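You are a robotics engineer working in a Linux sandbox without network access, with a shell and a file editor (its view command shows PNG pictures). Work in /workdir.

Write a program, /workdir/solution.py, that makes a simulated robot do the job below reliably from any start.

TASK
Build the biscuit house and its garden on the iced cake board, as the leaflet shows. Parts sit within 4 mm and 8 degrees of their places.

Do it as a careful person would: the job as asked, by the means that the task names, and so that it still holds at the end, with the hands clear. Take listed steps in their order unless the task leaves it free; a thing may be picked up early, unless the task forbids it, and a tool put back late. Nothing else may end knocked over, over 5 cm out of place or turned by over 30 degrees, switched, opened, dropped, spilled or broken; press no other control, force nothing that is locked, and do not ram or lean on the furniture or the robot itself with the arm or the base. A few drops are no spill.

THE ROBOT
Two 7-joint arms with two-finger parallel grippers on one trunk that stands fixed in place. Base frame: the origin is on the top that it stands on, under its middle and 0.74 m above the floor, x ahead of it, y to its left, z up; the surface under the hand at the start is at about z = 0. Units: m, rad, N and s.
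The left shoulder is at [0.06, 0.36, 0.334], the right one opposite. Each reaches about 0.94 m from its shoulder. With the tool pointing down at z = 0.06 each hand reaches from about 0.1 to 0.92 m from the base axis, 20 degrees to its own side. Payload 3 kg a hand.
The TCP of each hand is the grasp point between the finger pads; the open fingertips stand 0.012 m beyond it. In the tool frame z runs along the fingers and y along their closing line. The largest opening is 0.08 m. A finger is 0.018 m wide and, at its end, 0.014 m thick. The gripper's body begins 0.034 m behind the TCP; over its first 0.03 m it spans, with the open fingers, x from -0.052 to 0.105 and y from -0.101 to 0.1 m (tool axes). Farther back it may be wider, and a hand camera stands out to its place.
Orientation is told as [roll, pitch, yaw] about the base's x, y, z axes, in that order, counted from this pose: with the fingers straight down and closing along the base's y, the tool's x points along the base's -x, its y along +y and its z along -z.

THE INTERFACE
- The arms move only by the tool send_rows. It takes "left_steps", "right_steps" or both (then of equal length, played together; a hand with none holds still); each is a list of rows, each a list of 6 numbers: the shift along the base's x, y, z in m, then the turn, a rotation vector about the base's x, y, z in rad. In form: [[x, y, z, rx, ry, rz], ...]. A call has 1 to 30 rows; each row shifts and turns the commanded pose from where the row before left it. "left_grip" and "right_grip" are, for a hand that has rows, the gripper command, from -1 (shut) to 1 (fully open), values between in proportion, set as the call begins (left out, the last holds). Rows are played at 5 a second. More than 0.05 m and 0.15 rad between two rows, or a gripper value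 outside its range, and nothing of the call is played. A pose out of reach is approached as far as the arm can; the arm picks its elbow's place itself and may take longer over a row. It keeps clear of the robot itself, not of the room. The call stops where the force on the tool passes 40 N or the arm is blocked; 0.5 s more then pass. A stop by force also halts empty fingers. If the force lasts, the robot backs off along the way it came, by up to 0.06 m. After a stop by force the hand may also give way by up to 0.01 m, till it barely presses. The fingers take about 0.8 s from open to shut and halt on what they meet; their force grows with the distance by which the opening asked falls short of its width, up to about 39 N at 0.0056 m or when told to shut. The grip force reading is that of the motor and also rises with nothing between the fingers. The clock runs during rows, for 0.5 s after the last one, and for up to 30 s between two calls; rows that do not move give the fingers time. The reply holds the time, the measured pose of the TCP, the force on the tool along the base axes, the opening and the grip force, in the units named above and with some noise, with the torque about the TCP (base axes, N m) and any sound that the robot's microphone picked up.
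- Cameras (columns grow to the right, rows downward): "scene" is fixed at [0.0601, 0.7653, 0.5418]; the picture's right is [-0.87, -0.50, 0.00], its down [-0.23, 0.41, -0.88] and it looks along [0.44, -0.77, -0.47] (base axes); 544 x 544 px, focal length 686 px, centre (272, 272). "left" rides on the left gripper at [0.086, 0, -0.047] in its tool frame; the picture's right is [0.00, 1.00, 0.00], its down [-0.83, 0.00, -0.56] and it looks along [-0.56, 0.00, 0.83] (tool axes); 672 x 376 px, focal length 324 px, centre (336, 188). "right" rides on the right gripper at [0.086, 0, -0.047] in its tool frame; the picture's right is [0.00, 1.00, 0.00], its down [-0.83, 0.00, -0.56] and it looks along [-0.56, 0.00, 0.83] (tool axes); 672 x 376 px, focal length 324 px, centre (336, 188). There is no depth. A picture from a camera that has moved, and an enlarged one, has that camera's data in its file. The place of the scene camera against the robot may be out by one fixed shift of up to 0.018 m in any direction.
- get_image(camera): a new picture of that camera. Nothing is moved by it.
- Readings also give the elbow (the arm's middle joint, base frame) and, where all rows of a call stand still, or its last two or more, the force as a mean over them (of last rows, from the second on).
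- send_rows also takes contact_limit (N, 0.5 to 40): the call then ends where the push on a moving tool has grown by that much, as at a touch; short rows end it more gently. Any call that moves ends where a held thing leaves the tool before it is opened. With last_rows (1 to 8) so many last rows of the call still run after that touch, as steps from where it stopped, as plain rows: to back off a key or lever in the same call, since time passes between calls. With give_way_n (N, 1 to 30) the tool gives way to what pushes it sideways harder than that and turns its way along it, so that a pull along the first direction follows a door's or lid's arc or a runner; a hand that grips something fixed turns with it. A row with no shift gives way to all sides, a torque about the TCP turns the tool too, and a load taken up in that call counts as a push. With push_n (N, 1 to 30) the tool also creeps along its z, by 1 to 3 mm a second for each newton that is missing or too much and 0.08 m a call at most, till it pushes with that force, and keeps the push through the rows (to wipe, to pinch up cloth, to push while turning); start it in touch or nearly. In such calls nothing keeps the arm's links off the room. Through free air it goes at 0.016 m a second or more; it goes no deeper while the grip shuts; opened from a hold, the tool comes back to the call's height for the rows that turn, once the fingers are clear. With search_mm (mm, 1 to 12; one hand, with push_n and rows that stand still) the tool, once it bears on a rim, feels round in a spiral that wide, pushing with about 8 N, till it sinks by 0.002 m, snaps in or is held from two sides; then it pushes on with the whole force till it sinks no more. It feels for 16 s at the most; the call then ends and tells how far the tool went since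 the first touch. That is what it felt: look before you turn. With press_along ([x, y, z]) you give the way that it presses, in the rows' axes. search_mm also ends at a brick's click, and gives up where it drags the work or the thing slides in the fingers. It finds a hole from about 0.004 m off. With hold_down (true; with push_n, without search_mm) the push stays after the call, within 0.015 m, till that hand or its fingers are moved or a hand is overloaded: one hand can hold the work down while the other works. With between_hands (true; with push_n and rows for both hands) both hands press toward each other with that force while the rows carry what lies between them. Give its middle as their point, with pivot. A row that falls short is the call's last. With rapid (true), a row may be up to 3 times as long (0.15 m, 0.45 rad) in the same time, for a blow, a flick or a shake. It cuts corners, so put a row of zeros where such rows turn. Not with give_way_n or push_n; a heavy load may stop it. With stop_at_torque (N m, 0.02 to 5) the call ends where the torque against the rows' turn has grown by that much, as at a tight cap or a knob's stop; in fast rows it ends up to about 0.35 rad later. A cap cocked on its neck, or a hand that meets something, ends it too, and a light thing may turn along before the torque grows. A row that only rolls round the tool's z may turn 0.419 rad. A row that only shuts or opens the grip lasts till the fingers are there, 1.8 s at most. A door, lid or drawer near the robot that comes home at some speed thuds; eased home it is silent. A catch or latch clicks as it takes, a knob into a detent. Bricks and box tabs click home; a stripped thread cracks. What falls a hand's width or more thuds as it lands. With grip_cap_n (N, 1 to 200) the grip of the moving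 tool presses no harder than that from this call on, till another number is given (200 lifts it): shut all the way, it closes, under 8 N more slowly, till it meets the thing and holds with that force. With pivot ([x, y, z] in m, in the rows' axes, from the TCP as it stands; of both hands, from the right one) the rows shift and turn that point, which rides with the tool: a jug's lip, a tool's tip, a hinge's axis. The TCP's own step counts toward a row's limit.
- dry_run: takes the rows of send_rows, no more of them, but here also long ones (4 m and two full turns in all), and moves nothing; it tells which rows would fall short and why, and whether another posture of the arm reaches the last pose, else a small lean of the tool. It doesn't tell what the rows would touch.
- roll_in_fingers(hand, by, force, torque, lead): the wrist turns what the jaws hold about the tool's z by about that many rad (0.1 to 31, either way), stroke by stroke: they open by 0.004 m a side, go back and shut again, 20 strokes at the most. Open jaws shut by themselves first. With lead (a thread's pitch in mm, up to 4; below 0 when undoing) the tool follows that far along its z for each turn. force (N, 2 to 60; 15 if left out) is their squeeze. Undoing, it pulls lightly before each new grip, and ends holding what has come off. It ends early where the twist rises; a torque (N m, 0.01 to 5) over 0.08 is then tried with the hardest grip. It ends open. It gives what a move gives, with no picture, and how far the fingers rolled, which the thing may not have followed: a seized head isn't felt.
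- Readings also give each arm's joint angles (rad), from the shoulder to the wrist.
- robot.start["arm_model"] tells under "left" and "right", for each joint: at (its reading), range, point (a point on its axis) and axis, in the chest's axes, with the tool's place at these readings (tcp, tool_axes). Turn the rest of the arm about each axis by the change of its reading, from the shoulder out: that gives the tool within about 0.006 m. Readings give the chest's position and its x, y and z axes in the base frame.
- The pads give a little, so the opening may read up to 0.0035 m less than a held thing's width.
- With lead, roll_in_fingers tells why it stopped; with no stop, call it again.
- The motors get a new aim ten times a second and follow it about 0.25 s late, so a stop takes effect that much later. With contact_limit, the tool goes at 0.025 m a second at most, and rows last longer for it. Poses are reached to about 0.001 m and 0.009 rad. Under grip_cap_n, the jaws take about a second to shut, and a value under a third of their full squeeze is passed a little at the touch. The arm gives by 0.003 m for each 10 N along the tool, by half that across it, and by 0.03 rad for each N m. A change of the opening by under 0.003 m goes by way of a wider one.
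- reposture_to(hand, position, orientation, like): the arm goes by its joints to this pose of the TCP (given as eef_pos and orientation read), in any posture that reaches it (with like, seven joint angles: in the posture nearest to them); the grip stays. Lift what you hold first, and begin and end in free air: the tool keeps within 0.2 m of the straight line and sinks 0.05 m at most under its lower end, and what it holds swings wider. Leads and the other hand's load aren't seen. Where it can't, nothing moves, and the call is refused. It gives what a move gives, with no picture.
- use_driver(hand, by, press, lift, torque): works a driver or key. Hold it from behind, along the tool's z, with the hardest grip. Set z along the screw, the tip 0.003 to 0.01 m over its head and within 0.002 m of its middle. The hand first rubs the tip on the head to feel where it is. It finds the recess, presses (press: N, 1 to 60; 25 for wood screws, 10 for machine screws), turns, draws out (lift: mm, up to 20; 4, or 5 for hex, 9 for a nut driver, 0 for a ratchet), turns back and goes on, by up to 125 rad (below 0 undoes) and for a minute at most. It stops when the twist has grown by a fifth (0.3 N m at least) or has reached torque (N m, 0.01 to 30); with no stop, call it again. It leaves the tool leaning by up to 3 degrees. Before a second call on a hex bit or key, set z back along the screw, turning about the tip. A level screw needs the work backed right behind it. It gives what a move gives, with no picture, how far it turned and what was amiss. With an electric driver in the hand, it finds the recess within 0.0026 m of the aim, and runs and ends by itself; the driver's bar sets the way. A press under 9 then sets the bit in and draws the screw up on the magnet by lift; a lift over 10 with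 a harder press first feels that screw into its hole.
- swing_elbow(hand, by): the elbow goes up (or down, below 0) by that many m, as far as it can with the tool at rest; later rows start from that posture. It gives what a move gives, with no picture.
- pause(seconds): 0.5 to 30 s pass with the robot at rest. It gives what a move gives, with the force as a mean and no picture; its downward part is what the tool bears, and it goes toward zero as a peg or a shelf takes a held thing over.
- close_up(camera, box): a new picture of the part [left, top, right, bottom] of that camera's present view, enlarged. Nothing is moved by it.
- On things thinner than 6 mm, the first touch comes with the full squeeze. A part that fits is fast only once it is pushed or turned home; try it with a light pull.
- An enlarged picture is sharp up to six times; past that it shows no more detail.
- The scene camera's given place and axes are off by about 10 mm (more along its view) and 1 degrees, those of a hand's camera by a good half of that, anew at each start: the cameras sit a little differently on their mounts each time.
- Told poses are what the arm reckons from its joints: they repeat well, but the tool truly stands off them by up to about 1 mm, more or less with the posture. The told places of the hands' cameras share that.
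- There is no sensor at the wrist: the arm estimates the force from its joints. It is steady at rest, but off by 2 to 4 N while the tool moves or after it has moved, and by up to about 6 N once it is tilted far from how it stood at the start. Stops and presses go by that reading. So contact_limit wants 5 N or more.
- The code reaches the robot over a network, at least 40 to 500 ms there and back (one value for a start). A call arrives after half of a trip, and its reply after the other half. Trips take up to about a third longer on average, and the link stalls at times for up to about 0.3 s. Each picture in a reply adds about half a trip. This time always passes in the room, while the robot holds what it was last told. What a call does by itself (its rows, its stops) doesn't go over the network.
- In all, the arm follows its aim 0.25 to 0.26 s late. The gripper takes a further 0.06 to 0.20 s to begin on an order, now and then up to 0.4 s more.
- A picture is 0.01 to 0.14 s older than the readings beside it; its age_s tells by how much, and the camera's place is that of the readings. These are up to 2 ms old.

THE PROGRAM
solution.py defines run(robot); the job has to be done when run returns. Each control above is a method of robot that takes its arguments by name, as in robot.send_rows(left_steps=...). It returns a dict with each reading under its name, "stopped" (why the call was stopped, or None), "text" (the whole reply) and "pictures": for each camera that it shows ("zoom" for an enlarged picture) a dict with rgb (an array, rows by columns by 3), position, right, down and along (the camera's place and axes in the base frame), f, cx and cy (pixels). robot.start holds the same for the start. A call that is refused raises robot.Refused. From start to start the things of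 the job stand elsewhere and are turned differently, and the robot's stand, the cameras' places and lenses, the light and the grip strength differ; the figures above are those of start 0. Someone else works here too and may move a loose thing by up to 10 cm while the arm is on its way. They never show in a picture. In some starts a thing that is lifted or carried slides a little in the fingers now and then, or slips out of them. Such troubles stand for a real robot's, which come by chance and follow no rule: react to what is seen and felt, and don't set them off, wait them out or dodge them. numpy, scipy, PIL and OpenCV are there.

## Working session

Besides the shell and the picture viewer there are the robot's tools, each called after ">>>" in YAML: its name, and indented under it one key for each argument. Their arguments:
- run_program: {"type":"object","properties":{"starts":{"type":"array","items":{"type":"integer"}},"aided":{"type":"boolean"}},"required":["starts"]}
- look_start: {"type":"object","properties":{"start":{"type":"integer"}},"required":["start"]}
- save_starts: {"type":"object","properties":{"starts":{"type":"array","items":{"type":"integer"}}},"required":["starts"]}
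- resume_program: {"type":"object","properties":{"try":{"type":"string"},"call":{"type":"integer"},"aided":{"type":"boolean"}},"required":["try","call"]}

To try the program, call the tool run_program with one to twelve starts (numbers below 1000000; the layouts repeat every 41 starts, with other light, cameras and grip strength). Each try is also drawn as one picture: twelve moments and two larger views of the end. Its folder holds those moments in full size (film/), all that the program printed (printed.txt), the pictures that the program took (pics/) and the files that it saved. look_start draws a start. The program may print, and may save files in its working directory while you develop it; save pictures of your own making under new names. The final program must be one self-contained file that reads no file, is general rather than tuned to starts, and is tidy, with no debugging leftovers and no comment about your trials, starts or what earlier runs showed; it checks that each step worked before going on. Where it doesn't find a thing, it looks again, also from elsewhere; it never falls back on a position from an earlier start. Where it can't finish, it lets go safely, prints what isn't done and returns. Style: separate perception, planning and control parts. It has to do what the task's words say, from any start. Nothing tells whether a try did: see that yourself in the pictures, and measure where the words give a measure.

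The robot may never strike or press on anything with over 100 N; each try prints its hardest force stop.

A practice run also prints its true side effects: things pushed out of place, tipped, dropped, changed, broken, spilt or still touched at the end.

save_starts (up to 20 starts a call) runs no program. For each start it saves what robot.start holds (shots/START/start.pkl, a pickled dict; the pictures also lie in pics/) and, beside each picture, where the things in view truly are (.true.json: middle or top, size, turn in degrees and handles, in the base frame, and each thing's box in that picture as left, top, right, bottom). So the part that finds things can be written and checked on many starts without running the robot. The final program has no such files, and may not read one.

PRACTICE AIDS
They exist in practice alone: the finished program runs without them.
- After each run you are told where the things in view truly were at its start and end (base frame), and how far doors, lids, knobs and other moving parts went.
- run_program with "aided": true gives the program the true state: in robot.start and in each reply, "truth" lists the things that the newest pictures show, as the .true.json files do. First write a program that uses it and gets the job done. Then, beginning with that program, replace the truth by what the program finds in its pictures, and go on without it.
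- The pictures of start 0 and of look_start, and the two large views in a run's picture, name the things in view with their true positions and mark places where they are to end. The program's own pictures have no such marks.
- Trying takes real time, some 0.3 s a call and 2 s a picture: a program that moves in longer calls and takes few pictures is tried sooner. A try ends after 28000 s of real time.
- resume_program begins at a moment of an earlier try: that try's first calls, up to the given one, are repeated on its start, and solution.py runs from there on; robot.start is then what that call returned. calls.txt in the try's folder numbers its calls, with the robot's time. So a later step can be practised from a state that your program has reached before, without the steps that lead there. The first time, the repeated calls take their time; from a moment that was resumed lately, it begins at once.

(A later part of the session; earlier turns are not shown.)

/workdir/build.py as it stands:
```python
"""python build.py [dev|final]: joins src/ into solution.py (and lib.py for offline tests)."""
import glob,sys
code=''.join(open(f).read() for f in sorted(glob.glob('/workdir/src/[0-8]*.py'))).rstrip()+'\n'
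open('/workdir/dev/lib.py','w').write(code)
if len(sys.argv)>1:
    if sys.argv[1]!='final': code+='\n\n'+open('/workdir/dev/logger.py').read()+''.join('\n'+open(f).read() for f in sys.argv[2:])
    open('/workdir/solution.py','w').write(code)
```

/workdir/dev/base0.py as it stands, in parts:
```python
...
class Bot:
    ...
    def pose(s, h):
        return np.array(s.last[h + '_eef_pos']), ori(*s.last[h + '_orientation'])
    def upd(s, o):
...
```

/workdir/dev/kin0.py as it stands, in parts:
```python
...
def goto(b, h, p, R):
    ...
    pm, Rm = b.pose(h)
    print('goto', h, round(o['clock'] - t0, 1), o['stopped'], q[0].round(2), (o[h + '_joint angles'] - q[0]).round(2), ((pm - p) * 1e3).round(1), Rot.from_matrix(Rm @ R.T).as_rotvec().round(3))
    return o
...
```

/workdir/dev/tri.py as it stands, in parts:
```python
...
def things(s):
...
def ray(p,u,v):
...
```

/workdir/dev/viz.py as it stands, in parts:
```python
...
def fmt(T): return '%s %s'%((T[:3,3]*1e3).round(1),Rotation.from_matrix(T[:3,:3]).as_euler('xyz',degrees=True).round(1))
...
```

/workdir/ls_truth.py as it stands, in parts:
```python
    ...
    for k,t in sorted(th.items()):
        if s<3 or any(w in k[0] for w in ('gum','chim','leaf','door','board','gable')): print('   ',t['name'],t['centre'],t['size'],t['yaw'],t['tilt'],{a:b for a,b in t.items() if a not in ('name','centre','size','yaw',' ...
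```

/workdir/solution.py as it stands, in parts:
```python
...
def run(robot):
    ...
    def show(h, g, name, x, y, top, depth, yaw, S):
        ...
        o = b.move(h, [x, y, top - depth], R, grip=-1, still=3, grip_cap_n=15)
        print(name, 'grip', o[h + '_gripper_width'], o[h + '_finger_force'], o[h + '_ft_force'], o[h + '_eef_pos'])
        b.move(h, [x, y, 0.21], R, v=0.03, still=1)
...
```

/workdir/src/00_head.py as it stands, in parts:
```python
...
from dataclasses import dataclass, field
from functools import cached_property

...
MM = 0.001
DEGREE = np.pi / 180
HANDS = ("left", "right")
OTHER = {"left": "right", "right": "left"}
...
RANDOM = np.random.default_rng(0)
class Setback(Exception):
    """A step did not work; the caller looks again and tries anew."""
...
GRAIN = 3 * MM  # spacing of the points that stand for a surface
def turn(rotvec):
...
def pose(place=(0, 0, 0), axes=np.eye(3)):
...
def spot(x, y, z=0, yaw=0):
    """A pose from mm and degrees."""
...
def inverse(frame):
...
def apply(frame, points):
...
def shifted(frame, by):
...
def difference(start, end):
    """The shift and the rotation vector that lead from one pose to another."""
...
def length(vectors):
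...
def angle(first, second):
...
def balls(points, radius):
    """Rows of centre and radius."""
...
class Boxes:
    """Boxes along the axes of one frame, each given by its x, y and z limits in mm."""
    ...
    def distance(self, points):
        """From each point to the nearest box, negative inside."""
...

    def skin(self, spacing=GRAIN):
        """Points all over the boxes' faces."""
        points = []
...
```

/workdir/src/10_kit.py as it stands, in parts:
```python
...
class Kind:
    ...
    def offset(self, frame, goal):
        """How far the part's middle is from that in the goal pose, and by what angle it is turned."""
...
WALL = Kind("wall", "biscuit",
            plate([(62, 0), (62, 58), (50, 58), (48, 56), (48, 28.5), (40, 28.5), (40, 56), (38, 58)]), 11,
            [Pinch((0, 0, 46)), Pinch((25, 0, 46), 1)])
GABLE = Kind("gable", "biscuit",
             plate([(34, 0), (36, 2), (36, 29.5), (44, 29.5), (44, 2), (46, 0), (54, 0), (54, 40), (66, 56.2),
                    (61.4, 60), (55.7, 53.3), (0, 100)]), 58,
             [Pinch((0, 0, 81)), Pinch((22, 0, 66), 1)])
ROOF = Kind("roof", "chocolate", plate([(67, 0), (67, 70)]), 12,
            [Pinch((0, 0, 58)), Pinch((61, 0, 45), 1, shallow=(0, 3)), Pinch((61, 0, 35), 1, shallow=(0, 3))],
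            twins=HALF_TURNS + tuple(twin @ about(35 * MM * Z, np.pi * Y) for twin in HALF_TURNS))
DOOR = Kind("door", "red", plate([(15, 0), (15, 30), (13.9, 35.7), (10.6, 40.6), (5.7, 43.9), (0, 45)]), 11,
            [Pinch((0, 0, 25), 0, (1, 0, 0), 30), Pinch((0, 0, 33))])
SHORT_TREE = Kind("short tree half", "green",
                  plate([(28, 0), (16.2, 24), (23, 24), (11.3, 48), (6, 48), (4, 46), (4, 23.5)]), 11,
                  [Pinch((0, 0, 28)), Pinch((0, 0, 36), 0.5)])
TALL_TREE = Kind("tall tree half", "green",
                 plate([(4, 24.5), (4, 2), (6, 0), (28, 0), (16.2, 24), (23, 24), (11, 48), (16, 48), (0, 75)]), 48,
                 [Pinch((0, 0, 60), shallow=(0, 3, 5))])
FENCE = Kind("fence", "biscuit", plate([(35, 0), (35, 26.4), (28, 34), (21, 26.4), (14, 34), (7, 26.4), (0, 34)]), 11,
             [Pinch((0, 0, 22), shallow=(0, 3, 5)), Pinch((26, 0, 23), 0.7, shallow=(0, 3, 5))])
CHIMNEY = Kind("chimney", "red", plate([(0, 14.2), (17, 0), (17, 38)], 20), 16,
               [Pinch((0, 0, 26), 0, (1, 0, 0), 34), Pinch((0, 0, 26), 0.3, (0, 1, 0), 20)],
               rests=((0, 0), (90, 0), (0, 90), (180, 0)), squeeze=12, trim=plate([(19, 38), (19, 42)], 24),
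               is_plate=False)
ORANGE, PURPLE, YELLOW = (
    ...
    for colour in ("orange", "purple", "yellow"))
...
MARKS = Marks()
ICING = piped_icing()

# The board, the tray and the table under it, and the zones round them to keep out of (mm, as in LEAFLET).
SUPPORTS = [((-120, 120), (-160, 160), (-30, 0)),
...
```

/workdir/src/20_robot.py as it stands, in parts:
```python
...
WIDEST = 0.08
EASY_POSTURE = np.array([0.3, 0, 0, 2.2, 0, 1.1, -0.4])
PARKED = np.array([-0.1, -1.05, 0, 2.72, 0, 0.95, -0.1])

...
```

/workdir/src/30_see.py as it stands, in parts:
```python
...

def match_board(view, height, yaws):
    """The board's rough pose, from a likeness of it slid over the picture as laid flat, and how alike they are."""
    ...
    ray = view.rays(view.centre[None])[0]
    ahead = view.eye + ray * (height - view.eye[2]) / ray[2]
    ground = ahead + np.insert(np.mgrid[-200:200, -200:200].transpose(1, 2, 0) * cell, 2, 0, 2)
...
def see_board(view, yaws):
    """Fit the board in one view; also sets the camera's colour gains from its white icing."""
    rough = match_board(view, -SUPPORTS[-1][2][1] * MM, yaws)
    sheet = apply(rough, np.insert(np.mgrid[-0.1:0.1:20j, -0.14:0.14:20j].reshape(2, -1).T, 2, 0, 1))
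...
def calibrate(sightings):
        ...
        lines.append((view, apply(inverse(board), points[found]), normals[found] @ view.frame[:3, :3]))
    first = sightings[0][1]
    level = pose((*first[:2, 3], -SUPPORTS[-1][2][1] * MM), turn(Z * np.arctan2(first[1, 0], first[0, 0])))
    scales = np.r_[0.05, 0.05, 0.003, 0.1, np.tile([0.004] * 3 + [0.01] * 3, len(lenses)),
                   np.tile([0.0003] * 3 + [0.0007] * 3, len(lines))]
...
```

View /tmp/a.png

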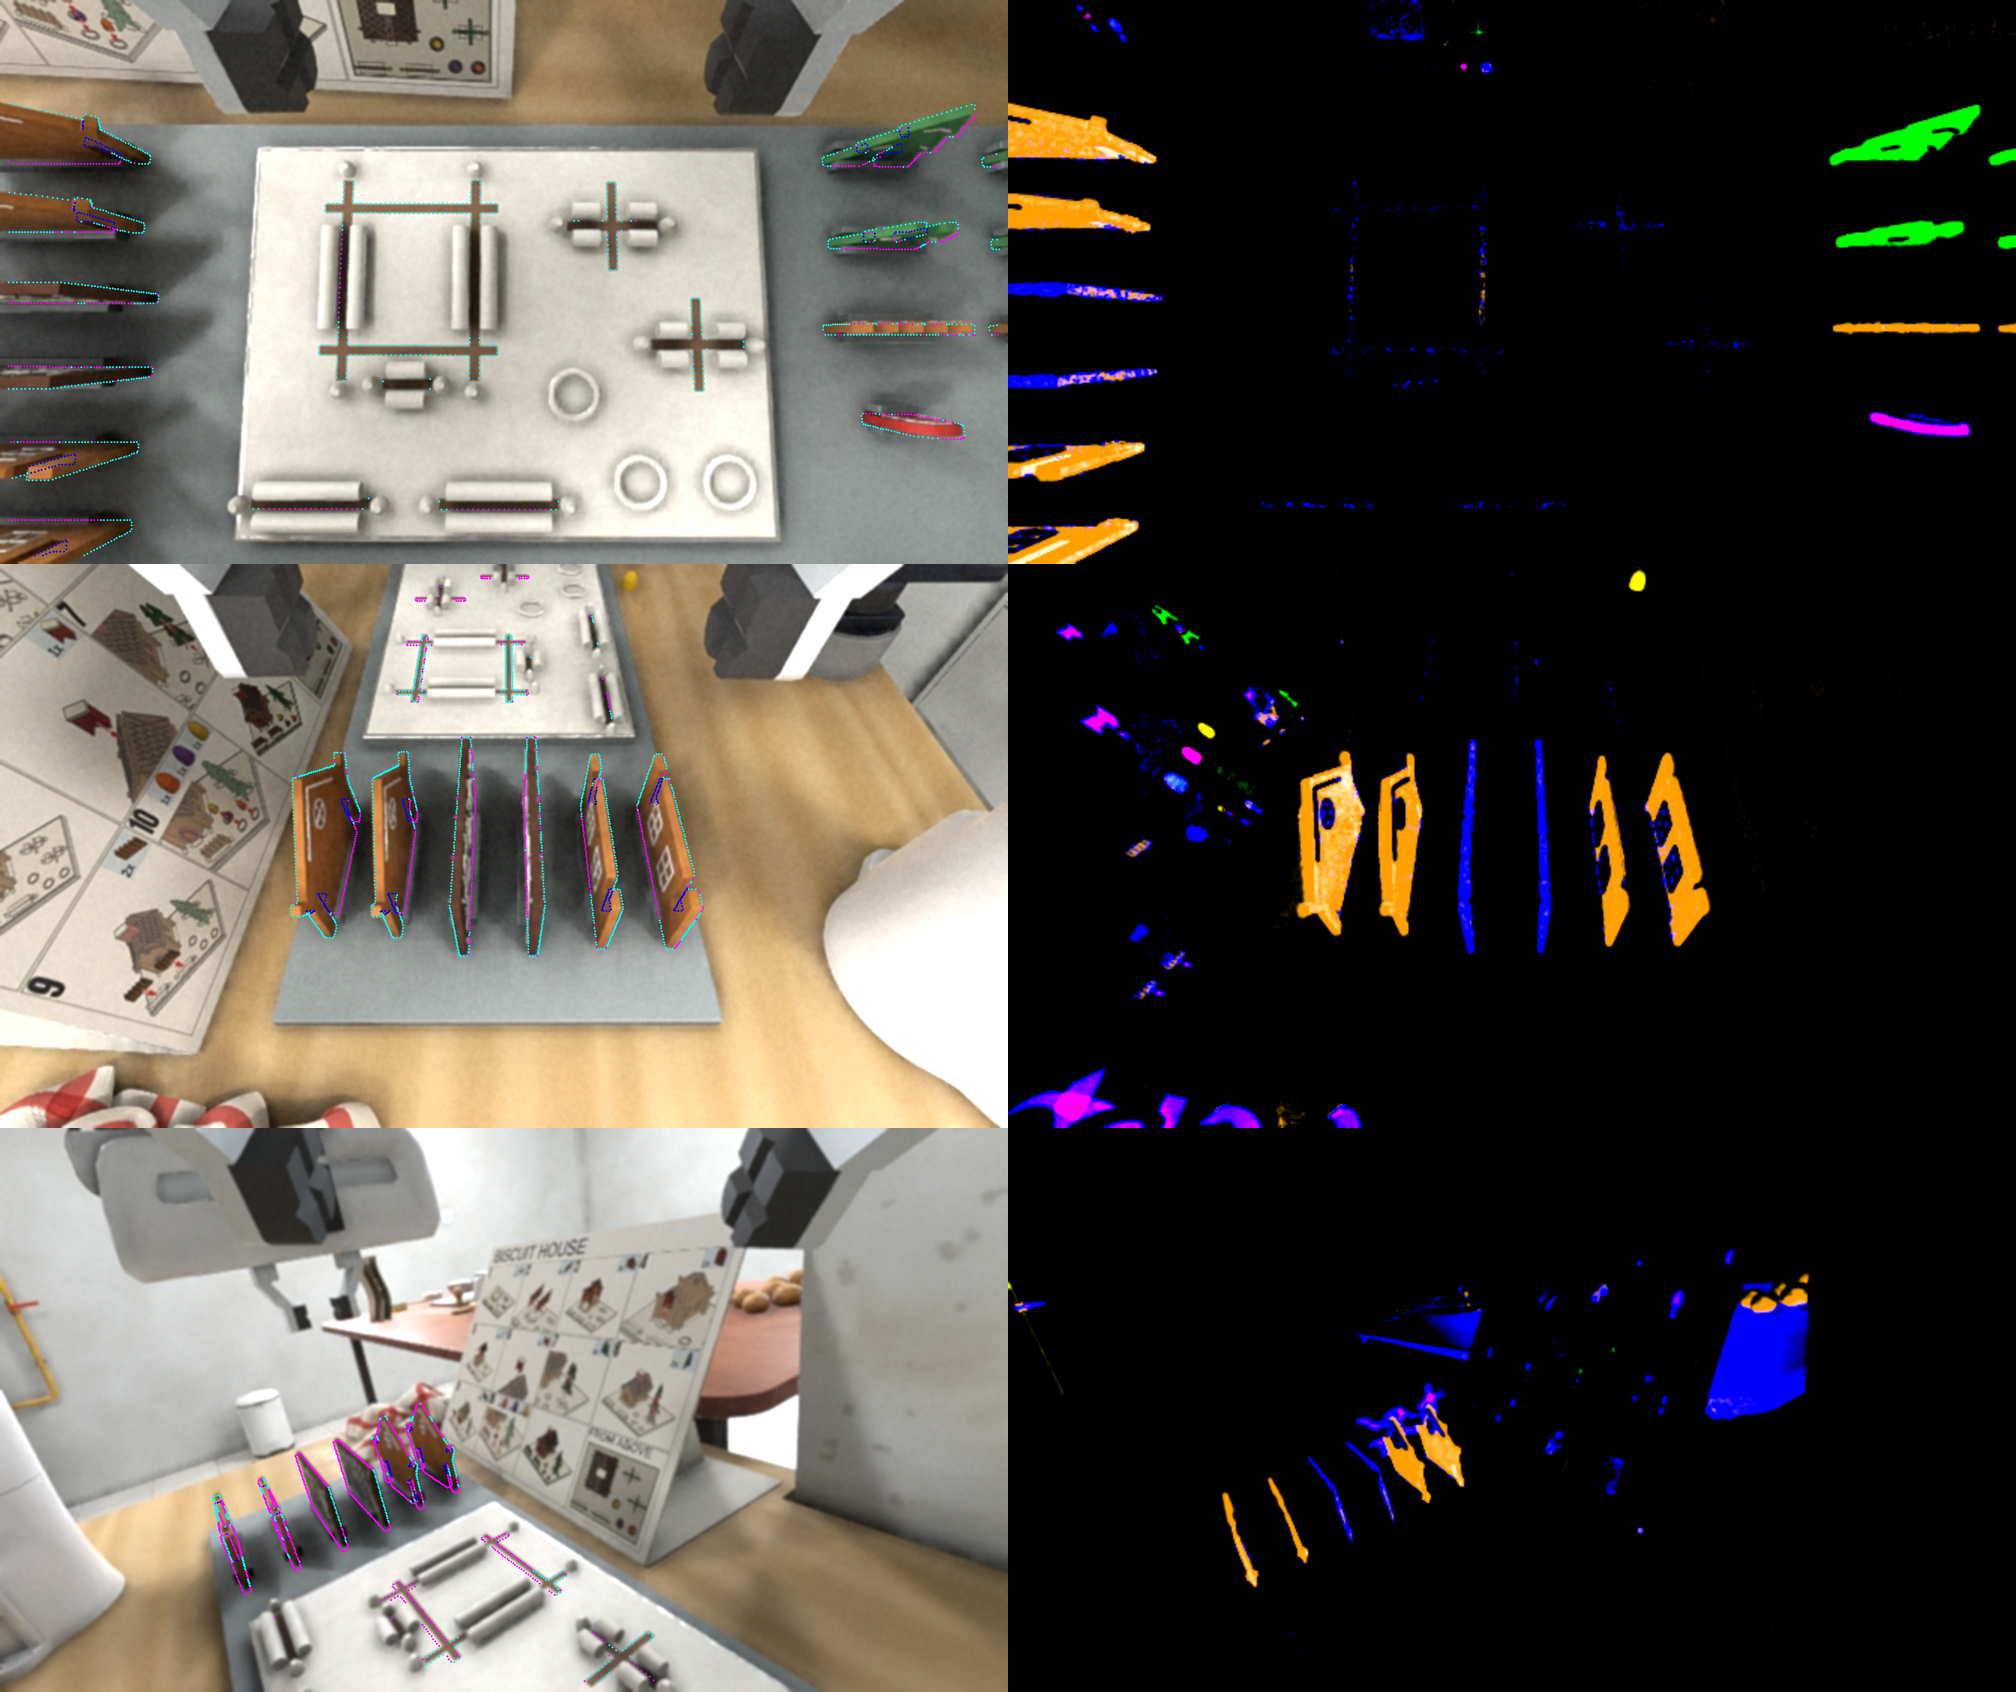

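```bash
cd /workdir && python - <<'E'
import re
s=open('src/00_head.py').read()
s=s.replace("from functools import cached_property","from functools import cached_property, lru_cache")
open('src/00_head.py','w').write(s)
s=open('src/20_robot.py').read()
s=s.replace("""PARKED = np""","""TRUNK = Boxes([((-250, 0), (-80, 80), (-100, 1500)), ((-250, 60), (-110, 110), (-100, 80))])
PARKED = np""")
open('src/20_robot.py','w').write(s)
E
cat > src/40_plan.py <<'E'
# ======================================================================================
# Planning
# ======================================================================================
# An option is a generator: it yields its costs, the quickly reckoned ones first, and returns its
# result, or None once it turns out not to work. Only the cheapest option is ever worked on.

GAPE = 16 * MM  # by how much the fingers are wider than a part as they come
EASE = 7 * MM  # and as they leave


def cheapest(options):
    """The option that is the cheapest of several."""
    heap, spent = [(0, number, option) for number, option in enumerate(options)], 0
    while heap:
        cost, number, option = heapq.heappop(heap)
        if cost > spent:
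            yield cost - spent
            spent = cost
        try:
            heapq.heappush(heap, (cost + next(option), number, option))
        except StopIteration as end:
            if end.value is not None:
                return end.value


def choose(options):
    """The result of the cheapest option that works, or None."""
    best = cheapest(options)
    while True:
        try:
            next(best)
        except StopIteration as end:
            return end.value


@dataclass
class Grip:
    tool: np.ndarray  # in the part's frame
    width: float
    cost: float = 0


@dataclass
class Stance:
    """A tool pose at a part, the straight ways to and from it, and the posture in which the way in begins."""
    tool: np.ndarray
    opening: float
    way_in: np.ndarray
    way_out: np.ndarray
    posture: np.ndarray


@dataclass
class Transfer:
    hand: str
    part: Part
    grip: Grip
    taking: Stance
    goal: np.ndarray


@lru_cache(maxsize=None)
def grips(kind):
    """Every way to hold a kind of part, leaving out those that differ only by its symmetry."""
    result = []
    for pinch in kind.pinches:
        closing, point = np.array(pinch.closing, float), np.array(pinch.point) * MM
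        for lean, side, short in itertools.product(range(0, 360, 15), (1, -1) if point[0] else (1,), pinch.shallow):
            along = turn(closing * lean * DEGREE) @ (Y if closing[2] else -Z)
            axes = np.column_stack([np.cross(side * closing, along), side * closing, along])
            tool = pose(point - short * MM * along - axes @ PAD, axes)
            if Boxes(PALM + fingers(pinch.width * MM)[2:], tool).distance(kind.skin).min() > 0:
                result.append(Grip(tool, pinch.width * MM, pinch.cost + 0.06 * short))
    return result


class Space:
    """The free space of one arm, between the room, the parts and the balls of the other arm."""

    def __init__(self, world, arm, other_arm, without=None):
        self.world, self.arm, self.other_arm = world, arm, other_arm
        self.cloud = world.cloud(without)
        self.tree = cKDTree(self.cloud)

    def hand_room(self, tool, opening):
        """The least gap round the hand, by its exact shape."""
        hand = Boxes(PALM + fingers(opening), tool)
        local = apply(inverse(tool), self.cloud)
        by_fingers = (np.abs(local) < (0.02, opening / 2 + 0.036, 0.04)).all(1)
        by_palm = (np.abs(local - (0.03, 0, -0.09)) < (0.095, 0.115, 0.07)).all(1)
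        skin = np.vstack([apply(tool, PALM_SKIN), Boxes(fingers(opening), tool).corners()])
        return min(hand.distance(self.cloud[by_fingers | by_palm]).min(initial=0.01),
                   self.world.supports.distance(skin).min(), self.world.room(skin).min() - 8 * MM)

    def gaps(self, postures, on_tool, at_work=False):
        """The moving balls' places in each posture and the gap round each. At work, hand_room tells the rest."""
        bulk = self.arm.balls(postures, on_tool)
        base, bulk = np.split(bulk, [np.sum(self.arm.links < 2)], axis=1)
        centres, tool = bulk[..., :3], slice(-len(on_tool), None)

        def to_balls(points, others):
            return (length(points[:, :, None] - others[:, None, :, :3]) - others[:, None, :, 3]).min(2)

        gaps = self.world.supports.distance(centres)
        low = centres[..., 2] - bulk[..., 3] < self.tree.maxes[2] + 0.04
        gaps[low] = np.minimum(gaps[low], self.tree.query(centres[low], eps=0.03, distance_upper_bound=0.11)[0])
        if at_work:
            gaps[:, tool] = 1
        gaps = np.min([gaps, self.world.room(centres), TRUNK.distance(centres),
                       to_balls(centres, self.other_arm[None]) - 0.02], 0)
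        gaps[:, tool] = np.minimum(gaps[:, tool], to_balls(centres[:, tool], base))
        return centres, gaps - bulk[..., 3]

    def stance(self, tool, widths, way_in, way_out):
        """Option: to come to a tool pose and to leave it, with the fingers open by widths on the two ways."""
        tilt = angle(tool[:3, 2], -Z)
        if tilt > 95 * DEGREE:
            return None
        yield tilt ** 2
        room = self.hand_room(tool, max(widths))
        for share, (width, way) in itertools.product((0, 0.15, 0.4, 0.7, 1), zip(widths, (way_in, way_out))):
            if room < 0.6 * MM:
                return None
            room = min(room, self.hand_room(shifted(tool, share * way), width))
        yield max(0, 1 - room / (5 * MM)) ** 2
        postures = self.arm.postures(tool)[:8]
        if not len(postures):
            return None
        (entries, enters), (exits, leaves) = (self.arm.approach(postures, shifted(tool, way)) for way in (way_in, way_out))
        passed = np.vstack([entries, postures, exits])
        room = self.gaps(passed, PALM_BALLS, at_work=True)[1].min(1).reshape(3, -1).min(0)
        costs = self.arm.strain(passed).reshape(3, -1).max(0) + np.maximum(0, 1 - room / 0.03) ** 2
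        costs[~(enters & leaves & (room > 5 * MM))] = np.inf
        if costs.min() < np.inf:
            yield costs.min()
            return Stance(tool, max(widths), way_in, way_out, entries[costs.argmin()])

    def taking(self, part, grip):
        """Option: to take a part from where it is."""
        upright = part.kind.is_plate and angle(part.pose[:3, 2], Z) < 30 * DEGREE
        lift = (part.pose[:3, 2] if upright else Z) * (max(part.kind.sinks, 25) + 35) * MM

        def option(twin, gape, cost):
            yield cost
            tool = part.pose @ twin @ grip.tool
            widths = min(grip.width + gape, WIDEST), grip.width
            return (yield from self.stance(tool, widths, -0.065 * tool[:3, 2], lift))

        return cheapest(option(twin, *gape) for twin in part.kind.twins for gape in ((GAPE, 0), (EASE, 0.6)))

    def setting(self, kind, grip, goals):
        """Option: to set a held part down in one of the goal poses, or to let it go just above."""
        def option(goal, short):
            yield short
            tool = shifted(goal @ grip.tool, short * MM * Z)
            widths = grip.width, min(grip.width + EASE, WIDEST)
            return (yield from self.stance(tool, widths, (kind.sinks + 45) * MM * Z, -0.07 * tool[:3, 2]))

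        return cheapest(option(goal, short) for goal in goals for short in (0, 2, 4))

    def transfer(self, part, grip, goal):
        """Option: to take a part and set it down at its goal with one grip."""
        ends = [[frame @ twin for twin in part.kind.twins] for frame in (part.pose, goal)]
        tilts = [min(angle((frame @ grip.tool)[:3, 2], -Z) for frame in frames) for frames in ends]
        if max(tilts) > 95 * DEGREE:
            return None
        yield grip.cost + 0.5 * max(tilts) ** 2
        if (yield from self.setting(part.kind, grip, ends[1])):
            taking = yield from self.taking(part, grip)
            return taking and Transfer(self.arm.hand, part, grip, taking, goal)

    def free_spots(self, radius):
        """A few level spots with nothing near, spread over the work area."""
        grid = apply(self.world.board, np.insert(np.mgrid[-0.24:0.14:0.02, -0.4:0.4:0.02].reshape(2, -1).T, 2, 0, 1))
        grid[:, 2] = self.world.floor(grid)
        level = np.all([self.world.floor(grid + radius * way) == grid[:, 2] for way in (X + Y, X - Y, Y - X, -X - Y)], 0)
        grid = grid[level & (self.tree.query(grid)[0] > radius + 0.015)]
        spots = []
        for point in sorted(grid, key=lambda point: length(point - self.world.board[:3, 3])):
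            if all(length(point - other) > 0.09 for other in spots):
                spots.append(point)
        return spots[:6]

    def righting(self, kind, grip, spots):
        """Option: to set a held part down on a free spot, as nearly upright as can be; gives its pose there."""
        def option(place, yaw, pitch):
            axes = turn(Z * yaw * DEGREE) @ turn(Y * pitch * DEGREE) @ TOOL_DOWN @ grip.tool[:3, :3].T
            yield 6 * angle(axes[:, 2], Z)
            goal = pose(place - axes @ kind.solid.middle * (1, 1, 0) - (kind.skin @ axes[2]).min() * Z, axes)
            return goal if (yield from self.setting(kind, grip, [goal])) else None

        return cheapest(itertools.starmap(option, itertools.product(spots, range(0, 360, 45), range(-60, 61, 15))))

    def turn_over(self, part, grip, spots):
        """Option: to take a tipped part and set it down more upright."""
        yield grip.cost
        taking = yield from self.taking(part, grip)
        if taking:
            goal = yield from self.righting(part.kind, grip, spots)
            return None if goal is None else Transfer(self.arm.hand, part, grip, taking, goal)

    def viewpoint(self, posture, points, wish, distance):
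        """Option: a posture from which the camera sees points; wish gives the cost of each direction of view."""
        blockers = np.vstack([self.other_arm, balls(self.cloud, 0.7 * GRAIN)])
        blockers = blockers[cKDTree(points).query(blockers[:, :3], distance_upper_bound=0.02)[0] > 0.012]
        on_tool = np.vstack([PALM_BALLS, finger_balls(WIDEST), finger_balls(0.02)])

        def option(bearing, dip, span):
            axes = turn(Z * bearing * DEGREE) @ turn(Y * (dip * DEGREE - angle(CAMERA[:3, 2], -X))) @ TOOL_DOWN
            direction = axes @ CAMERA[:3, 2]
            yield wish(direction) + abs(np.log(span))
            eye = points.mean(0) - span * distance * direction
            tool = pose(eye - axes @ CAMERA[:3, 3], axes)
            yield 3 * hidden(eye, points, blockers).mean()
            found = self.arm.postures(tool)[:8]
            found = found[self.gaps(found, on_tool)[1].min(1) > 0.025] if len(found) else found
            if len(found):
                costs = 0.5 * self.arm.strain(found) + 0.03 * np.abs(found - posture).max(1)
                yield costs.min()
                return self.arm.hand, found[costs.argmin()]

        return cheapest(itertools.starmap(option, itertools.product(range(0, 360, 15), range(25, 86, 15), (0.75, 1, 1.3))))

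    def route(self, start, end, on_tool):
        """Postures that lead from start to end with the joints turning evenly between them, or None."""
        places, gaps = self.gaps(np.array([start, end]), on_tool)

        def passable(first, second, margin):
            way = np.linspace(first, second, 2 + int(np.abs(second - first) @ (30, 30, 20, 25, 12, 14, 6)))
            for some in (way[len(way) // 8::len(way) // 4 + 1], way):
                centres, room = self.gaps(some, on_tool)
                near_ends = gaps - MM + 0.3 * np.maximum(0, length(centres[:, None] - places) - 0.05)
                if (room < np.minimum(margin, near_ends.min(1))).any():
                    return False
            return True

        nodes = [start, end, PARKED]
        for posture, by in itertools.product((start, end), (0.07 * Z, 0.16 * Z, -0.1 * X, 0.1 * Y, -0.1 * Y)):
            nodes.append(self.arm.approach(posture[None], shifted(self.arm.tool(posture), by))[0][0])
        for margin, extra in ((0.03, 0), (0.025, 30), (0.01, 60)):
            between = start + RANDOM.random((extra, 1)) * (end - start) + RANDOM.normal(size=(extra, 7)) * 0.35
            stops = np.vstack([nodes, np.clip(between, self.arm.range[0] + 0.15, self.arm.range[1] - 0.15)])
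            heap, reached = [(0, 0, [0])], set()
            while heap:
                _, cost, path = heapq.heappop(heap)
                if path[-1] in reached or len(path) > 1 and not passable(*stops[path[-2:]], margin):
                    continue
                if path[-1] == 1:
                    return stops[path]
                reached.add(path[-1])
                for node in set(range(len(stops))) - reached:
                    further = cost + 0.3 + length(stops[node] - stops[path[-1]])
                    heapq.heappush(heap, (further + 1.5 * length(end - stops[node]), further, path + [node]))
        return None


E
python - <<'E'
s=open('/workdir/src/00_head.py').read()
s=s.replace('''    def skin(self, spacing=GRAIN):
        """Points all over the boxes' faces."""''','''    def corners(self):
        signs = np.array(list(itertools.product((-1, 1), repeat=3)))
        return apply(self.frame, (self.middle + self.half * signs[:, None]).reshape(-1, 3))

    def skin(self, spacing=GRAIN):
        """Points all over the boxes' faces."""''')
open('/workdir/src/00_head.py','w').write(s)
E
cat > src/50_body.py <<'E'
# ======================================================================================
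# Control: moving and taking pictures
# ======================================================================================

TOUCH = 6  # N by which the push may grow before a guarded move ends
BRISK, GENTLE, CREEP = 0.1, 0.025, 0.009  # m/s


class Body:
    """The robot's controls and latest readings, and the parts in its hands."""

    def __init__(self, robot):
        self.robot, self.readings = robot, dict(robot.start)
        self.arms = {hand: Arm(robot.start, hand) for hand in HANDS}
        self.lenses = {hand: Lens() for hand in HANDS}
        self.whole_pictures = {}
        self.held = {}  # hand: (part, its pose in the tool's frame)

    def _call(self, control, **arguments):
        try:
            reply = getattr(self.robot, control)(**arguments)
        except self.robot.Refused as refusal:
            raise Setback(f"{control} was refused: {refusal}") from None
        self.readings.update(reply)
        for hand, (part, seat) in self.held.items():
            part.pose = self.tool(hand) @ seat
        return reply

    def tool(self, hand):
        axes = Rotation.from_euler("xyz", self.readings[hand + "_orientation"]).as_matrix() @ TOOL_DOWN
        return pose(self.readings[hand + "_eef_pos"], axes)

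    def posture(self, hand):
        return np.array(self.readings[hand + "_joint angles"])

    def opening(self, hand):
        return self.readings[hand + "_gripper_width"]

    def load(self, hand):
        return self.held[hand][0] if hand in self.held else None

    def on_tool(self, hand):
        """Balls round the hand and what it holds."""
        result = [PALM_BALLS, finger_balls(self.opening(hand))]
        if hand in self.held:
            part, seat = self.held[hand]
            result.append(balls(apply(seat, part.kind.probes), 8 * MM))
        return np.vstack(result)

    def _rows(self, hand, rows, **options):
        """Play rows; tells whether they ran without a stop."""
        for first in range(0, len(rows), 30):
            if self._call("send_rows", **{hand + "_steps": rows[first:first + 30].tolist()}, **options)["stopped"]:
                return False
        return True

    def is_at(self, hand, target, within):
        miss = difference(self.tool(hand), target)
        return length(miss[:3]) < within and length(miss[3:]) < 0.03

    def glide(self, hand, target, speed=BRISK, touch=None):
        """Move the tool straight to a pose; tells whether it got there."""
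        way = difference(self.tool(hand), target)
        count = int(max(length(way[:3]) / (speed / 5), length(way[3:]) / 0.06)) + 1
        self._rows(hand, np.tile(way / count, (count, 1)), **({"contact_limit": touch} if touch else {}))
        return self.is_at(hand, target, 2 * MM)

    def swing(self, hand, posture):
        """Go to a posture by the joints, in stretches short enough that they turn evenly."""
        start = self.posture(hand)
        for stop in np.linspace(start, posture, 2 + int(np.abs(posture - start)[:6].max() / 1.1))[1:]:
            tool = self.arms[hand].tool(stop)
            orientation = Rotation.from_matrix(tool[:3, :3] @ TOOL_DOWN).as_euler("xyz")
            reply = self._call("reposture_to", hand=hand, position=tool[:3, 3].tolist(),
                               orientation=orientation.tolist(), like=stop.tolist())
            if not self.is_at(hand, tool, 5 * MM):
                raise Setback(f"the {hand} arm did not arrive: {reply['stopped']}")

    def set_fingers(self, hand, opening, squeeze=15):
        grip = {hand + "_grip": float(2 * opening / WIDEST - 1)}
        self._rows(hand, np.zeros((9 if opening == 0 else 4, 6)), grip_cap_n=squeeze, **grip)

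    def view(self, hand, focus=None):
        """A picture of a hand's camera, enlarged to the focus points if there are any."""
        if focus is None or hand not in self.whole_pictures:
            picture = self.whole_pictures[hand] = self._call("get_image", camera=hand)["pictures"][hand]
        else:
            whole = self.whole_pictures[hand]
            size = np.array(np.shape(whole["rgb"])[1::-1])
            local = apply(inverse(self.tool(hand) @ CAMERA @ self.lenses[hand].mount), focus)
            scale = whole["f"] / np.maximum(local[:, 2:], 0.02)
            low, high = ((local[:, :2] + rim) * scale + (whole["cx"], whole["cy"]) for rim in (-0.025, 0.025))
            low, high = np.clip(low.min(0), 0, size), np.clip(high.max(0), 0, size)
            span = size * max(((high - low) / size).max(), 0.22)
            corner = np.clip((low + high - span) / 2, 0, size - span)
            picture = self._call("close_up", camera=hand, box=np.r_[corner, corner + span].tolist())["pictures"]["zoom"]
        other = OTHER[hand]
        blockers = [self.arms[other].balls(self.posture(other), PALM_BALLS)[0],
                    self.arms[hand].balls(self.posture(hand), PALM_BALLS[:0])[0, self.arms[hand].links < 2]]
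        blockers += [balls(Boxes(fingers(self.opening(side)), self.tool(side)).skin(), 0.7 * GRAIN) for side in HANDS]
        return View(picture, self.lenses[hand], np.vstack(blockers))


E
cat > src/60_task.py <<'E'
# ======================================================================================
# Control: the job
# ======================================================================================

TRIES = 10
CLOSE_ENOUGH = (3 * MM, 5 * DEGREE)

# Views as (bearing, dip) in degrees: of the board for the left camera (the right one mirrors them),
# and of points round the board (mm) that together take in the whole work area.
BOARD_VIEWS = [(0, 85), (-90, 55), (-45, 70), (30, 55)]
SURVEY = [((0, 290), [(-90, 70), (0, 55), (-45, 55), (60, 70)]),
          ((-190, 40), [(-150, 70), (-90, 70)]),
          ((-190, -170), [(-120, 55), (90, 70), (180, 70)]),
          ((40, -320), [(-90, 70), (0, 55), (-45, 55), (60, 70)])]


def heading(bearing, dip):
    return turn(Z * bearing * DEGREE) @ turn(Y * dip * DEGREE) @ X


class Builder:
    """Does the job step by step, and checks each step by sight and by touch."""

    def __init__(self, robot):
        self.body = Body(robot)
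        self.world = None

    # ---- Getting about ----------------------------------------------------------------

    def space(self, hand, without=None, other_parked=False):
        body, other = self.body, OTHER[hand]
        posture = PARKED if other_parked and other not in body.held else body.posture(other)
        return Space(self.world, body.arms[hand], body.arms[other].balls(posture, body.on_tool(other))[0],
                     without or body.load(hand))

    def travel(self, hand, posture):
        """Bring an arm to a posture by a free route."""
        if np.abs(self.body.posture(hand) - posture).max() < 0.02:
            return
        route = self.space(hand).route(self.body.posture(hand), posture, self.body.on_tool(hand))
        if route is None:
            raise Setback(f"there is no free route for the {hand} arm")
        for stop in route[1:]:
            self.body.swing(hand, stop)

    def park(self, hand):
        if hand not in self.body.held and np.abs(self.body.posture(hand) - PARKED).max() > 0.15:
            self.travel(hand, PARKED)

    def look(self, points, direction, distance=0.3, hands=HANDS, focus=None):
        """A view of points from a free hand, as nearly along a direction as can be."""
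        def option(hand):
            yield 0.3 * (np.abs(self.body.posture(hand) - PARKED).max() < 0.15)
            return (yield from self.space(hand, other_parked=True).viewpoint(
                self.body.posture(hand), points, lambda along: 4 * angle(along, direction) ** 2, distance))

        choice = choose(option(hand) for hand in hands if hand not in self.body.held)
        if choice is None:
            raise Setback("there is no place to look from")
        hand, posture = choice
        self.park(OTHER[hand])
        self.travel(hand, posture)
        return self.body.view(hand, focus)

    # ---- Finding things ---------------------------------------------------------------

    def find_board(self):
        """Look down from high over the table till the board is seen, then learn it and the cameras exactly."""
        body = self.body
        for x, y in ((0.38, 0.03), (0.36, -0.1), (0.4, 0.2), (0.5, 0.05)):
            body.glide("left", pose((x, y, 0.36), turn(0.5 * Y) @ TOOL_DOWN))
            fit = see_board(body.view("left"), np.arange(0, 360, 4) * DEGREE)
            yaw = np.arctan2(fit.pose[1, 0], fit.pose[0, 0])
            fit = see_board(body.view("left", apply(fit.pose, MARKS.vertices)), [yaw])
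            if fit.good and fit.count > 120:
                break
        else:
            raise Setback("the cake board is not to be seen")
        self.world = World(levelled(fit.pose))
        marks, sightings = apply(self.world.board, MARKS.vertices), []
        for hand, side in zip(HANDS, (1, -1)):
            for bearing, dip in BOARD_VIEWS:
                view = self.look(marks, heading(side * bearing, dip), 0.26, [hand], marks)
                fit = see_board(view, [yaw])
                if fit.good:
                    sightings.append((view, fit.pose))
            if sum(view.lens is body.lenses[hand] for view, _ in sightings) < 2:
                raise Setback(f"the {hand} camera does not make out the board")
        self.world = World(calibrate(sightings))
        return [view for view, _ in sightings]

    def survey(self):
        """Views of the whole work area."""
        return [self.look(apply(self.world.board, np.array([(x, y, 0)]) * MM), heading(*way))
                for (x, y), ways in SURVEY for way in ways]


def run(robot):
    builder = Builder(robot)
    builder.find_board()
    builder.survey()
E
python - <<'E'
s=open('/workdir/src/30_see.py').read()
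s=s.replace('''    first = sightings[0][1]
    level = pose((*first[:2, 3], -SUPPORTS[-1][2][1] * MM), turn(Z * np.arctan2(first[1, 0], first[0, 0])))
''','''    level = levelled(sightings[0][1])
''').replace('''def match_board(view, height, yaws):''','''def levelled(board):
    return pose((*board[:2, 3], BOARD_HEIGHT), turn(Z * np.arctan2(board[1, 0], board[0, 0])))


def match_board(view, yaws):''').replace("(height - view.eye[2]) / ray[2]","(BOARD_HEIGHT - view.eye[2]) / ray[2]").replace("match_board(view, -SUPPORTS[-1][2][1] * MM, yaws)","match_board(view, yaws)")
open('/workdir/src/30_see.py','w').write(s)
s=open('/workdir/src/10_kit.py').read()
s=s.replace("ICING = piped_icing()\n","ICING = piped_icing()\nBOARD_HEIGHT = 22 * MM\n")
open('/workdir/src/10_kit.py','w').write(s)
E
cat > dev/logger.py <<'E'
# ---- development logger ----
import pickle as _pk, time as _tm, traceback as _tb
def _fmt(T): return '%s %s'%((T[:3,3]*1e3).round(1),Rotation.from_matrix(T[:3,:3]).as_euler('xyz',degrees=True).round(1))
def _ff(f): return 'None' if f is None else '%s sup %.2f n %d rough %.2f doubt %.2f'%(_fmt(f.pose),f.support,f.count,f.roughness*1e3,f.doubt*1e3)
_S=dict(n=0,calls=0,truth={},builder=None); _LOG=open('log.txt','w')
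def _log(*a): print('[%d %.0fs cpu%.0f]'%(_S['calls'],_S.get('clock',0),_tm.process_time()),*a,file=_LOG,flush=True)
_call0=Body._call
def _call1(self,control,**a):
    _S['calls']+=1
    try: r=_call0(self,control,**a)
    except Setback as e: _log('REFUSED',e); raise
    _S['clock']=self.readings['clock']; _S['lasttruth']=r.get('truth')
    h=a.get('hand') or ('left' if 'left_steps' in a else 'right')
    odd={k:v for k,v in r.items() if not k.startswith(('left_','right_','chest')) and k not in ('clock','text','pictures','truth','taken') and v is not None}
    if control=='reposture_to':
        _log('  repost',h,np.round(a['like'],2),'dq %.2f'%np.abs(self.posture(h)-a['like']).max(),((self.tool(h)[:3,3]-a['position'])*1e3).round(1),'w',self.opening(h),odd or '')
    elif control=='send_rows':
        rows=np.array(a[h+'_steps'])
        _log('  rows',h,len(rows),(rows.sum(0)*1e3).round(1),{k:round(v,2) for k,v in a.items() if 'steps' not in k},'->',r[h+'_eef_pos'],r[h+'_orientation'],'F',r[h+'_ft_force'],'w',self.opening(h),r[h+'_finger_force'],odd or '')
    return r
Body._call=_call1
_view0=View.__init__
def _view1(self,picture,lens,rb):
    _view0(self,picture,lens,rb); self.n=_S['n']; _S['n']+=1; b=_S['builder']
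    hand=[h for h in HANDS if b.body.lenses[h] is lens][0]
    p=dict(picture); p['rgb']=cv2.imencode('.png',np.asarray(p['rgb'],'u1'))[1]
    w=b.world
    _pk.dump(dict(picture=p,hand=hand,balls=rb.astype('f4'),mount=lens.mount,gains=lens.gains,truth=_S.get('lasttruth'),call=_S['calls'],
        board=w and w.board,parts=w and [(q.kind.name,q.pose,q.racked) for q in w.parts]),open('v%03d.pkl'%self.n,'wb'))
    _log('  view',self.n,hand,'f %.0f'%self.focal,'eye',self.eye.round(3),'along',self.frame[:3,2].round(2))
View.__init__=_view1
_b0=Builder.__init__
def _b1(self,robot): _S['builder']=self; _b0(self,robot)
Builder.__init__=_b1
def _wrap(name,say):
    f=globals()[name]
    def g(*a,**k):
        r=f(*a,**k); _log(name,say(r,*a)); return r
    globals()[name]=g
_wrap('see_board',lambda r,*a:_ff(r))
_wrap('calibrate',lambda r,s:_fmt(r)+''.join('\n     %s %s %s'%(h,_fmt(l.mount),l.gains.round(3)) for h,l in _S['builder'].body.lenses.items()))
_wrap('search',lambda r,k,v,*a:'%s %s'%(k.name,_ff(r)))
_wrap('align',lambda r,v,w:'%d %s'%(v.n,((apply(v.correction,w.board[:3,3])-w.board[:3,3])*1e3).round(2)))
def _saytrack(r,k,g,l,v,c,*a):
    _pk.dump(dict(kind=k.name,guess=g,leeway=l,views=[(x.n,x.correction) for x in v],cloud=c.astype('f4'),result=r.pose),open('t%03d_%s.pkl'%(_S['calls'],k.name.split()[0]),'wb'))
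    return '%s %s %s moved %s'%(k.name,[x.n for x in v],_ff(r),_fmt(inverse(g)@r.pose))
_wrap('track',_saytrack)
_wrap('fit_lie',lambda r,k,*a:'%s %s'%(k.name,_ff(r)))
_run0=run
def run(robot):
    try: _run0(robot)
    except Exception: print(_tb.format_exc()); _log(_tb.format_exc())
    print('calls',_S['calls'],'views',_S['n'],'clock',_S.get('clock'),'cpu %.0f'%_tm.process_time())
E
cat > dev/mock.py <<'E'
"""Kinematic stand-in for the robot."""
import sys; sys.path.insert(0,'/workdir/dev')
from viz import *
import tri
class Mock:
    class Refused(Exception): pass
    def __init__(s,n):
        s.start=tri.start(n); s.arms={h:Arm(s.start,h) for h in HANDS}; s.q={h:s.arms[h].zero.copy() for h in HANDS}; s.w={h:.08 for h in HANDS}; s.n=0
    def out(s):
        o={'stopped':None}; s.n+=1
        for h in HANDS:
            T=s.arms[h].tool(s.q[h]); o[h+'_eef_pos']=T[:3,3]; o[h+'_orientation']=Rotation.from_matrix(T[:3,:3]@TOOL_DOWN).as_euler('xyz'); o[h+'_joint angles']=s.q[h]; o[h+'_gripper_width']=s.w[h]
        return o
    def reposture_to(s,hand,position,orientation,like): s.q[hand]=np.array(like); return s.out()
    def send_rows(s,**a):
        for h in HANDS:
            if h+'_grip' in a: s.w[h]=max(0.006,(a[h+'_grip']+1)*.04)
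            for r in a.get(h+'_steps',[]):
                T=s.arms[h].tool(s.q[h]); s.q[h]=s.arms[h].approach(s.q[h][None],pose(T[:3,3]+r[:3],turn(r[3:])@T[:3,:3]))[0][0]
        return s.out()
def true_world(n):
    o=tri.offset(n); W=World(pose(o+[0.355,-0.005,0.022]))
    for kind,xs,ys in ((WALL,(240,286),(285,)),(ROOF,(332,378),(285,)),(GABLE,(424,470),(285,)),(FENCE,(360,),(-240,-345)),(SHORT_TREE,(415,),(-240,-345)),(TALL_TREE,(470,),(-240,-345)),(DOOR,(305,),(-240,))):
        for x in xs:
            for y in ys: W.parts.append(Part(kind,shifted(spot(x,y,10,90),o),True))
    for t in tri.things(n):
        for k in (CHIMNEY,ORANGE,PURPLE,YELLOW):
            if k.name in t['name']:
                R=turn(Z*t['yaw']*DEGREE)@turn(X*t['tilt']*DEGREE); T=pose(np.array(t['centre'])-R@k.solid.middle,R); T[2,3]+=t['foot_top_z'][0]-apply(T,k.skin)[:,2].min(); W.parts.append(Part(k,T))
    return W
E
python build.py dev; cat > /tmp/t2.py <<'E'
import sys,time; sys.path.insert(0,'/workdir/dev')
from mock import *
for n in map(int,sys.argv[1:]):
    m=Mock(n); b=Builder(m); b.world=true_world(n); print('start',n,tri.offset(n),fmt(b.body.arms['left'].tool(PARKED)),fmt(b.body.arms['right'].tool(PARKED)))
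    p=m.start['pictures']['left']; print(fmt(inverse(b.body.tool('left')@CAMERA)@View(p,Lens(),None).told))
    t0=[time.time(),0]
    def view(h,focus=None):
        c=b.body.tool(h)@CAMERA; d=c[:3,2]; print(h,c[:3,3].round(2),np.degrees([np.arctan2(d[1],d[0]),-np.arcsin(d[2])]).round(),b.body.posture(h).round(2),'moves',m.n-t0[1],'%.1fs'%(time.time()-t0[0])); t0[:]=time.time(),m.n
    b.body.view=view
    print(b.body.glide("left", pose((.38, .03, 0.36), turn(0.5 * Y) @ TOOL_DOWN)))
    marks=apply(b.world.board, MARKS.vertices)
    b.world.parts=[]
    for hand, side in zip(HANDS, (1, -1)):
        for bearing, dip in BOARD_VIEWS: b.look(marks, heading(side * bearing, dip), 0.26, [hand], marks)
    b.survey()
E
python /tmp/t2.py 0 11
```

```text
start 0 [0. 0. 0.] [394.7 393.9 471.3] [176.7  29.7 179.1] [ 395.  -393.3  471.3] [-176.7   29.7 -179.1]
[-0.   0.1  0.2] [-0. -0.  0.]
True
left [ 0.34 -0.01  0.28] [15. 85.] [0.57 0.16 0.12 2.22 0.44 1.11 0.69] moves 5 0.1s
left [0.36 0.15 0.23] [-90.  55.] [ 0.69 -0.13  0.1   2.65  0.04  0.62 -0.82] moves 1 0.1s
left [0.3  0.06 0.27] [-45.  70.] [0.72 0.04 0.15 2.36 0.02 1.   0.08] moves 1 0.0s
left [ 0.3  -0.06  0.27] [45. 70.] [ 0.77 -0.02  0.09  2.48  0.39  0.7   1.34] moves 1 0.1s
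right [ 0.35 -0.02  0.28] [60. 85.] [ 0.79  0.31  0.13  1.97 -0.1   1.37 -0.07] moves 4 0.1s
right [ 0.36 -0.15  0.23] [90. 55.] [ 0.68 -0.13  0.11  2.65  0.04  0.62 -0.82] moves 1 0.1s
right [ 0.3  -0.06  0.27] [45. 70.] [0.72 0.04 0.16 2.35 0.02 1.   0.08] moves 1 0.0s
right [0.27 0.02 0.27] [-15.  70.] [0.7  0.   0.15 2.42 0.3  0.85 0.9 ] moves 1 0.1s
right [0.34 0.31 0.32] [-60.  85.] [0.82 0.45 0.25 1.8  0.52 0.71 1.72] moves 1 0.3s
left [0.25 0.28 0.3 ] [ 0. 70.] [ 0.24 -0.59  0.    2.86  0.07  1.12  0.21] moves 4 0.4s
left [0.28 0.36 0.3 ] [-45.  70.] [ 0.3  -0.6  -0.04  2.87 -0.16  1.09 -0.43] moves 1 0.2s
left [0.28 0.21 0.3 ] [45. 70.] [ 0.23 -0.62  0.    2.9   0.25  1.01  0.87] moves 1 0.1s
left [0.29 0.07 0.39] [-165.   70.] [ 1.08 -0.64  0.11  2.72 -0.21  1.04 -1.61] moves 1 0.3s
left [0.16 0.06 0.32] [-75.  85.] [ 1.   -0.1   0.27  2.4   0.    1.35 -0.05] moves 4 0.2s
left [ 0.25 -0.03  0.27] [-120.   55.] [ 1.01 -0.03  0.25  2.42  0.03  0.74 -0.86] moves 1 0.0s
left [ 0.14 -0.17  0.32] [-0. 85.] [0.95 0.23 0.25 2.03 0.46 1.12 0.95] moves 2 0.6s
left [ 0.34 -0.18  0.27] [180.  55.] [ 0.98  0.2   0.25  2.12 -0.05  0.83 -1.88] moves 2 0.3s
right [ 0.37 -0.23  0.3 ] [-75.  70.] [ 0.08 -0.51  0.01  2.84  0.33  0.88  1.19] moves 5 0.4s
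right [ 0.31 -0.27  0.3 ] [-30.  70.] [ 0.19 -0.48 -0.11  2.79  0.11  1.04  0.56] moves 1 0.2s
right [ 0.32 -0.25  0.3 ] [-45.  70.] [ 0.1  -0.49 -0.01  2.8   0.22  1.    0.74] moves 1 0.1s
right [ 0.32 -0.4   0.3 ] [45. 70.] [ 0.17 -0.48 -0.06  2.79 -0.21  1.04 -0.54] moves 2 0.1s
start 11 [ 0.  -0.2  0. ] [394.7 393.8 471.2] [176.7  29.7 179.1] [ 395.1 -393.4  471.3] [-176.7   29.7 -179.1]
[ 0.1  0.3 -0.4] [-0.  0. -0.]
True
left [ 0.34 -0.21  0.28] [15. 85.] [0.74 0.55 0.21 1.66 0.4  1.17 0.99] moves 3 0.1s
left [ 0.36 -0.05  0.23] [-90.  55.] [ 0.86  0.28  0.17  2.11 -0.06  0.75 -0.5 ] moves 1 0.1s
left [ 0.33 -0.14  0.21] [-60.  70.] [ 0.98  0.64  0.12  1.61 -0.07  1.14  0.07] moves 1 0.1s
left [ 0.3  -0.26  0.27] [45. 70.] [0.92 0.4  0.15 1.91 0.25 0.79 1.67] moves 1 0.1s
right [ 0.35 -0.22  0.28] [60. 85.] [ 0.55 -0.06  0.08  2.49 -0.21  1.2  -0.29] moves 3 0.1s
right [ 0.36 -0.29  0.27] [90. 70.] [ 0.49 -0.37  0.05  2.82 -0.27  0.83 -0.85] moves 1 0.1s
right [ 0.3  -0.26  0.27] [45. 70.] [ 0.47 -0.34  0.04  2.77 -0.07  0.95 -0.23] moves 1 0.0s
right [ 0.27 -0.18  0.27] [-15.  70.] [ 0.4  -0.35  0.06  2.79  0.24  0.9   0.55] moves 1 0.1s
right [0.3  0.17 0.3 ] [-60.  70.] [0.87 0.08 0.13 2.27 0.33 0.71 1.8 ] moves 1 0.1s
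right [0.18 0.08 0.27] [ 0. 55.] [ 0.96 -0.01  0.17  2.4  -0.02  0.75  1.15] moves 1 0.1s
right [0.21 0.17 0.27] [-30.  55.] [ 0.97  0.11  0.18  2.24 -0.05  0.8   1.7 ] moves 1 0.1s
right [ 0.3 -0.   0.3] [60. 70.] [ 0.82  0.12  0.17  2.14 -0.04  1.13 -0.04] moves 1 0.1s
left [ 0.31 -0.08  0.27] [-150.   55.] [ 0.98  0.05  0.24  2.32  0.    0.77 -1.41] moves 4 0.6s
left [ 0.25 -0.02  0.27] [-120.   55.] [ 1.01 -0.06  0.24  2.46  0.04  0.74 -0.87] moves 1 0.4s
left [ 0.31 -0.12  0.27] [-120.   40.] [ 0.92  0.17  0.26  2.13  0.27  0.7  -1.11] moves 1 0.3s
right [ 0.13 -0.38  0.41] [15. 85.] [ 0.12 -1.12 -0.04  2.89 -0.11  1.88 -0.15] moves 3 1.6s
right [ 0.13 -0.38  0.41] [15. 85.] [ 0.12 -1.12 -0.04  2.89 -0.11  1.88 -0.15] moves 0 1.6s
right [ 0.4  -0.42  0.3 ] [-90.  70.] [-0.31 -0.37 -0.16  2.71  0.2   0.92  0.98] moves 1 0.1s
right [ 0.31 -0.47  0.3 ] [-30.  70.] [-0.28 -0.35 -0.18  2.66 -0.05  1.07  0.11] moves 1 0.2s
right [ 0.32 -0.45  0.3 ] [-45.  70.] [-0.3  -0.35 -0.16  2.67  0.03  1.06  0.32] moves 1 0.1s
right [ 0.32 -0.6   0.3 ] [45. 70.] [-0.29 -0.38 -0.16  2.71 -0.37  0.92 -0.98] moves 2 0.1s
```

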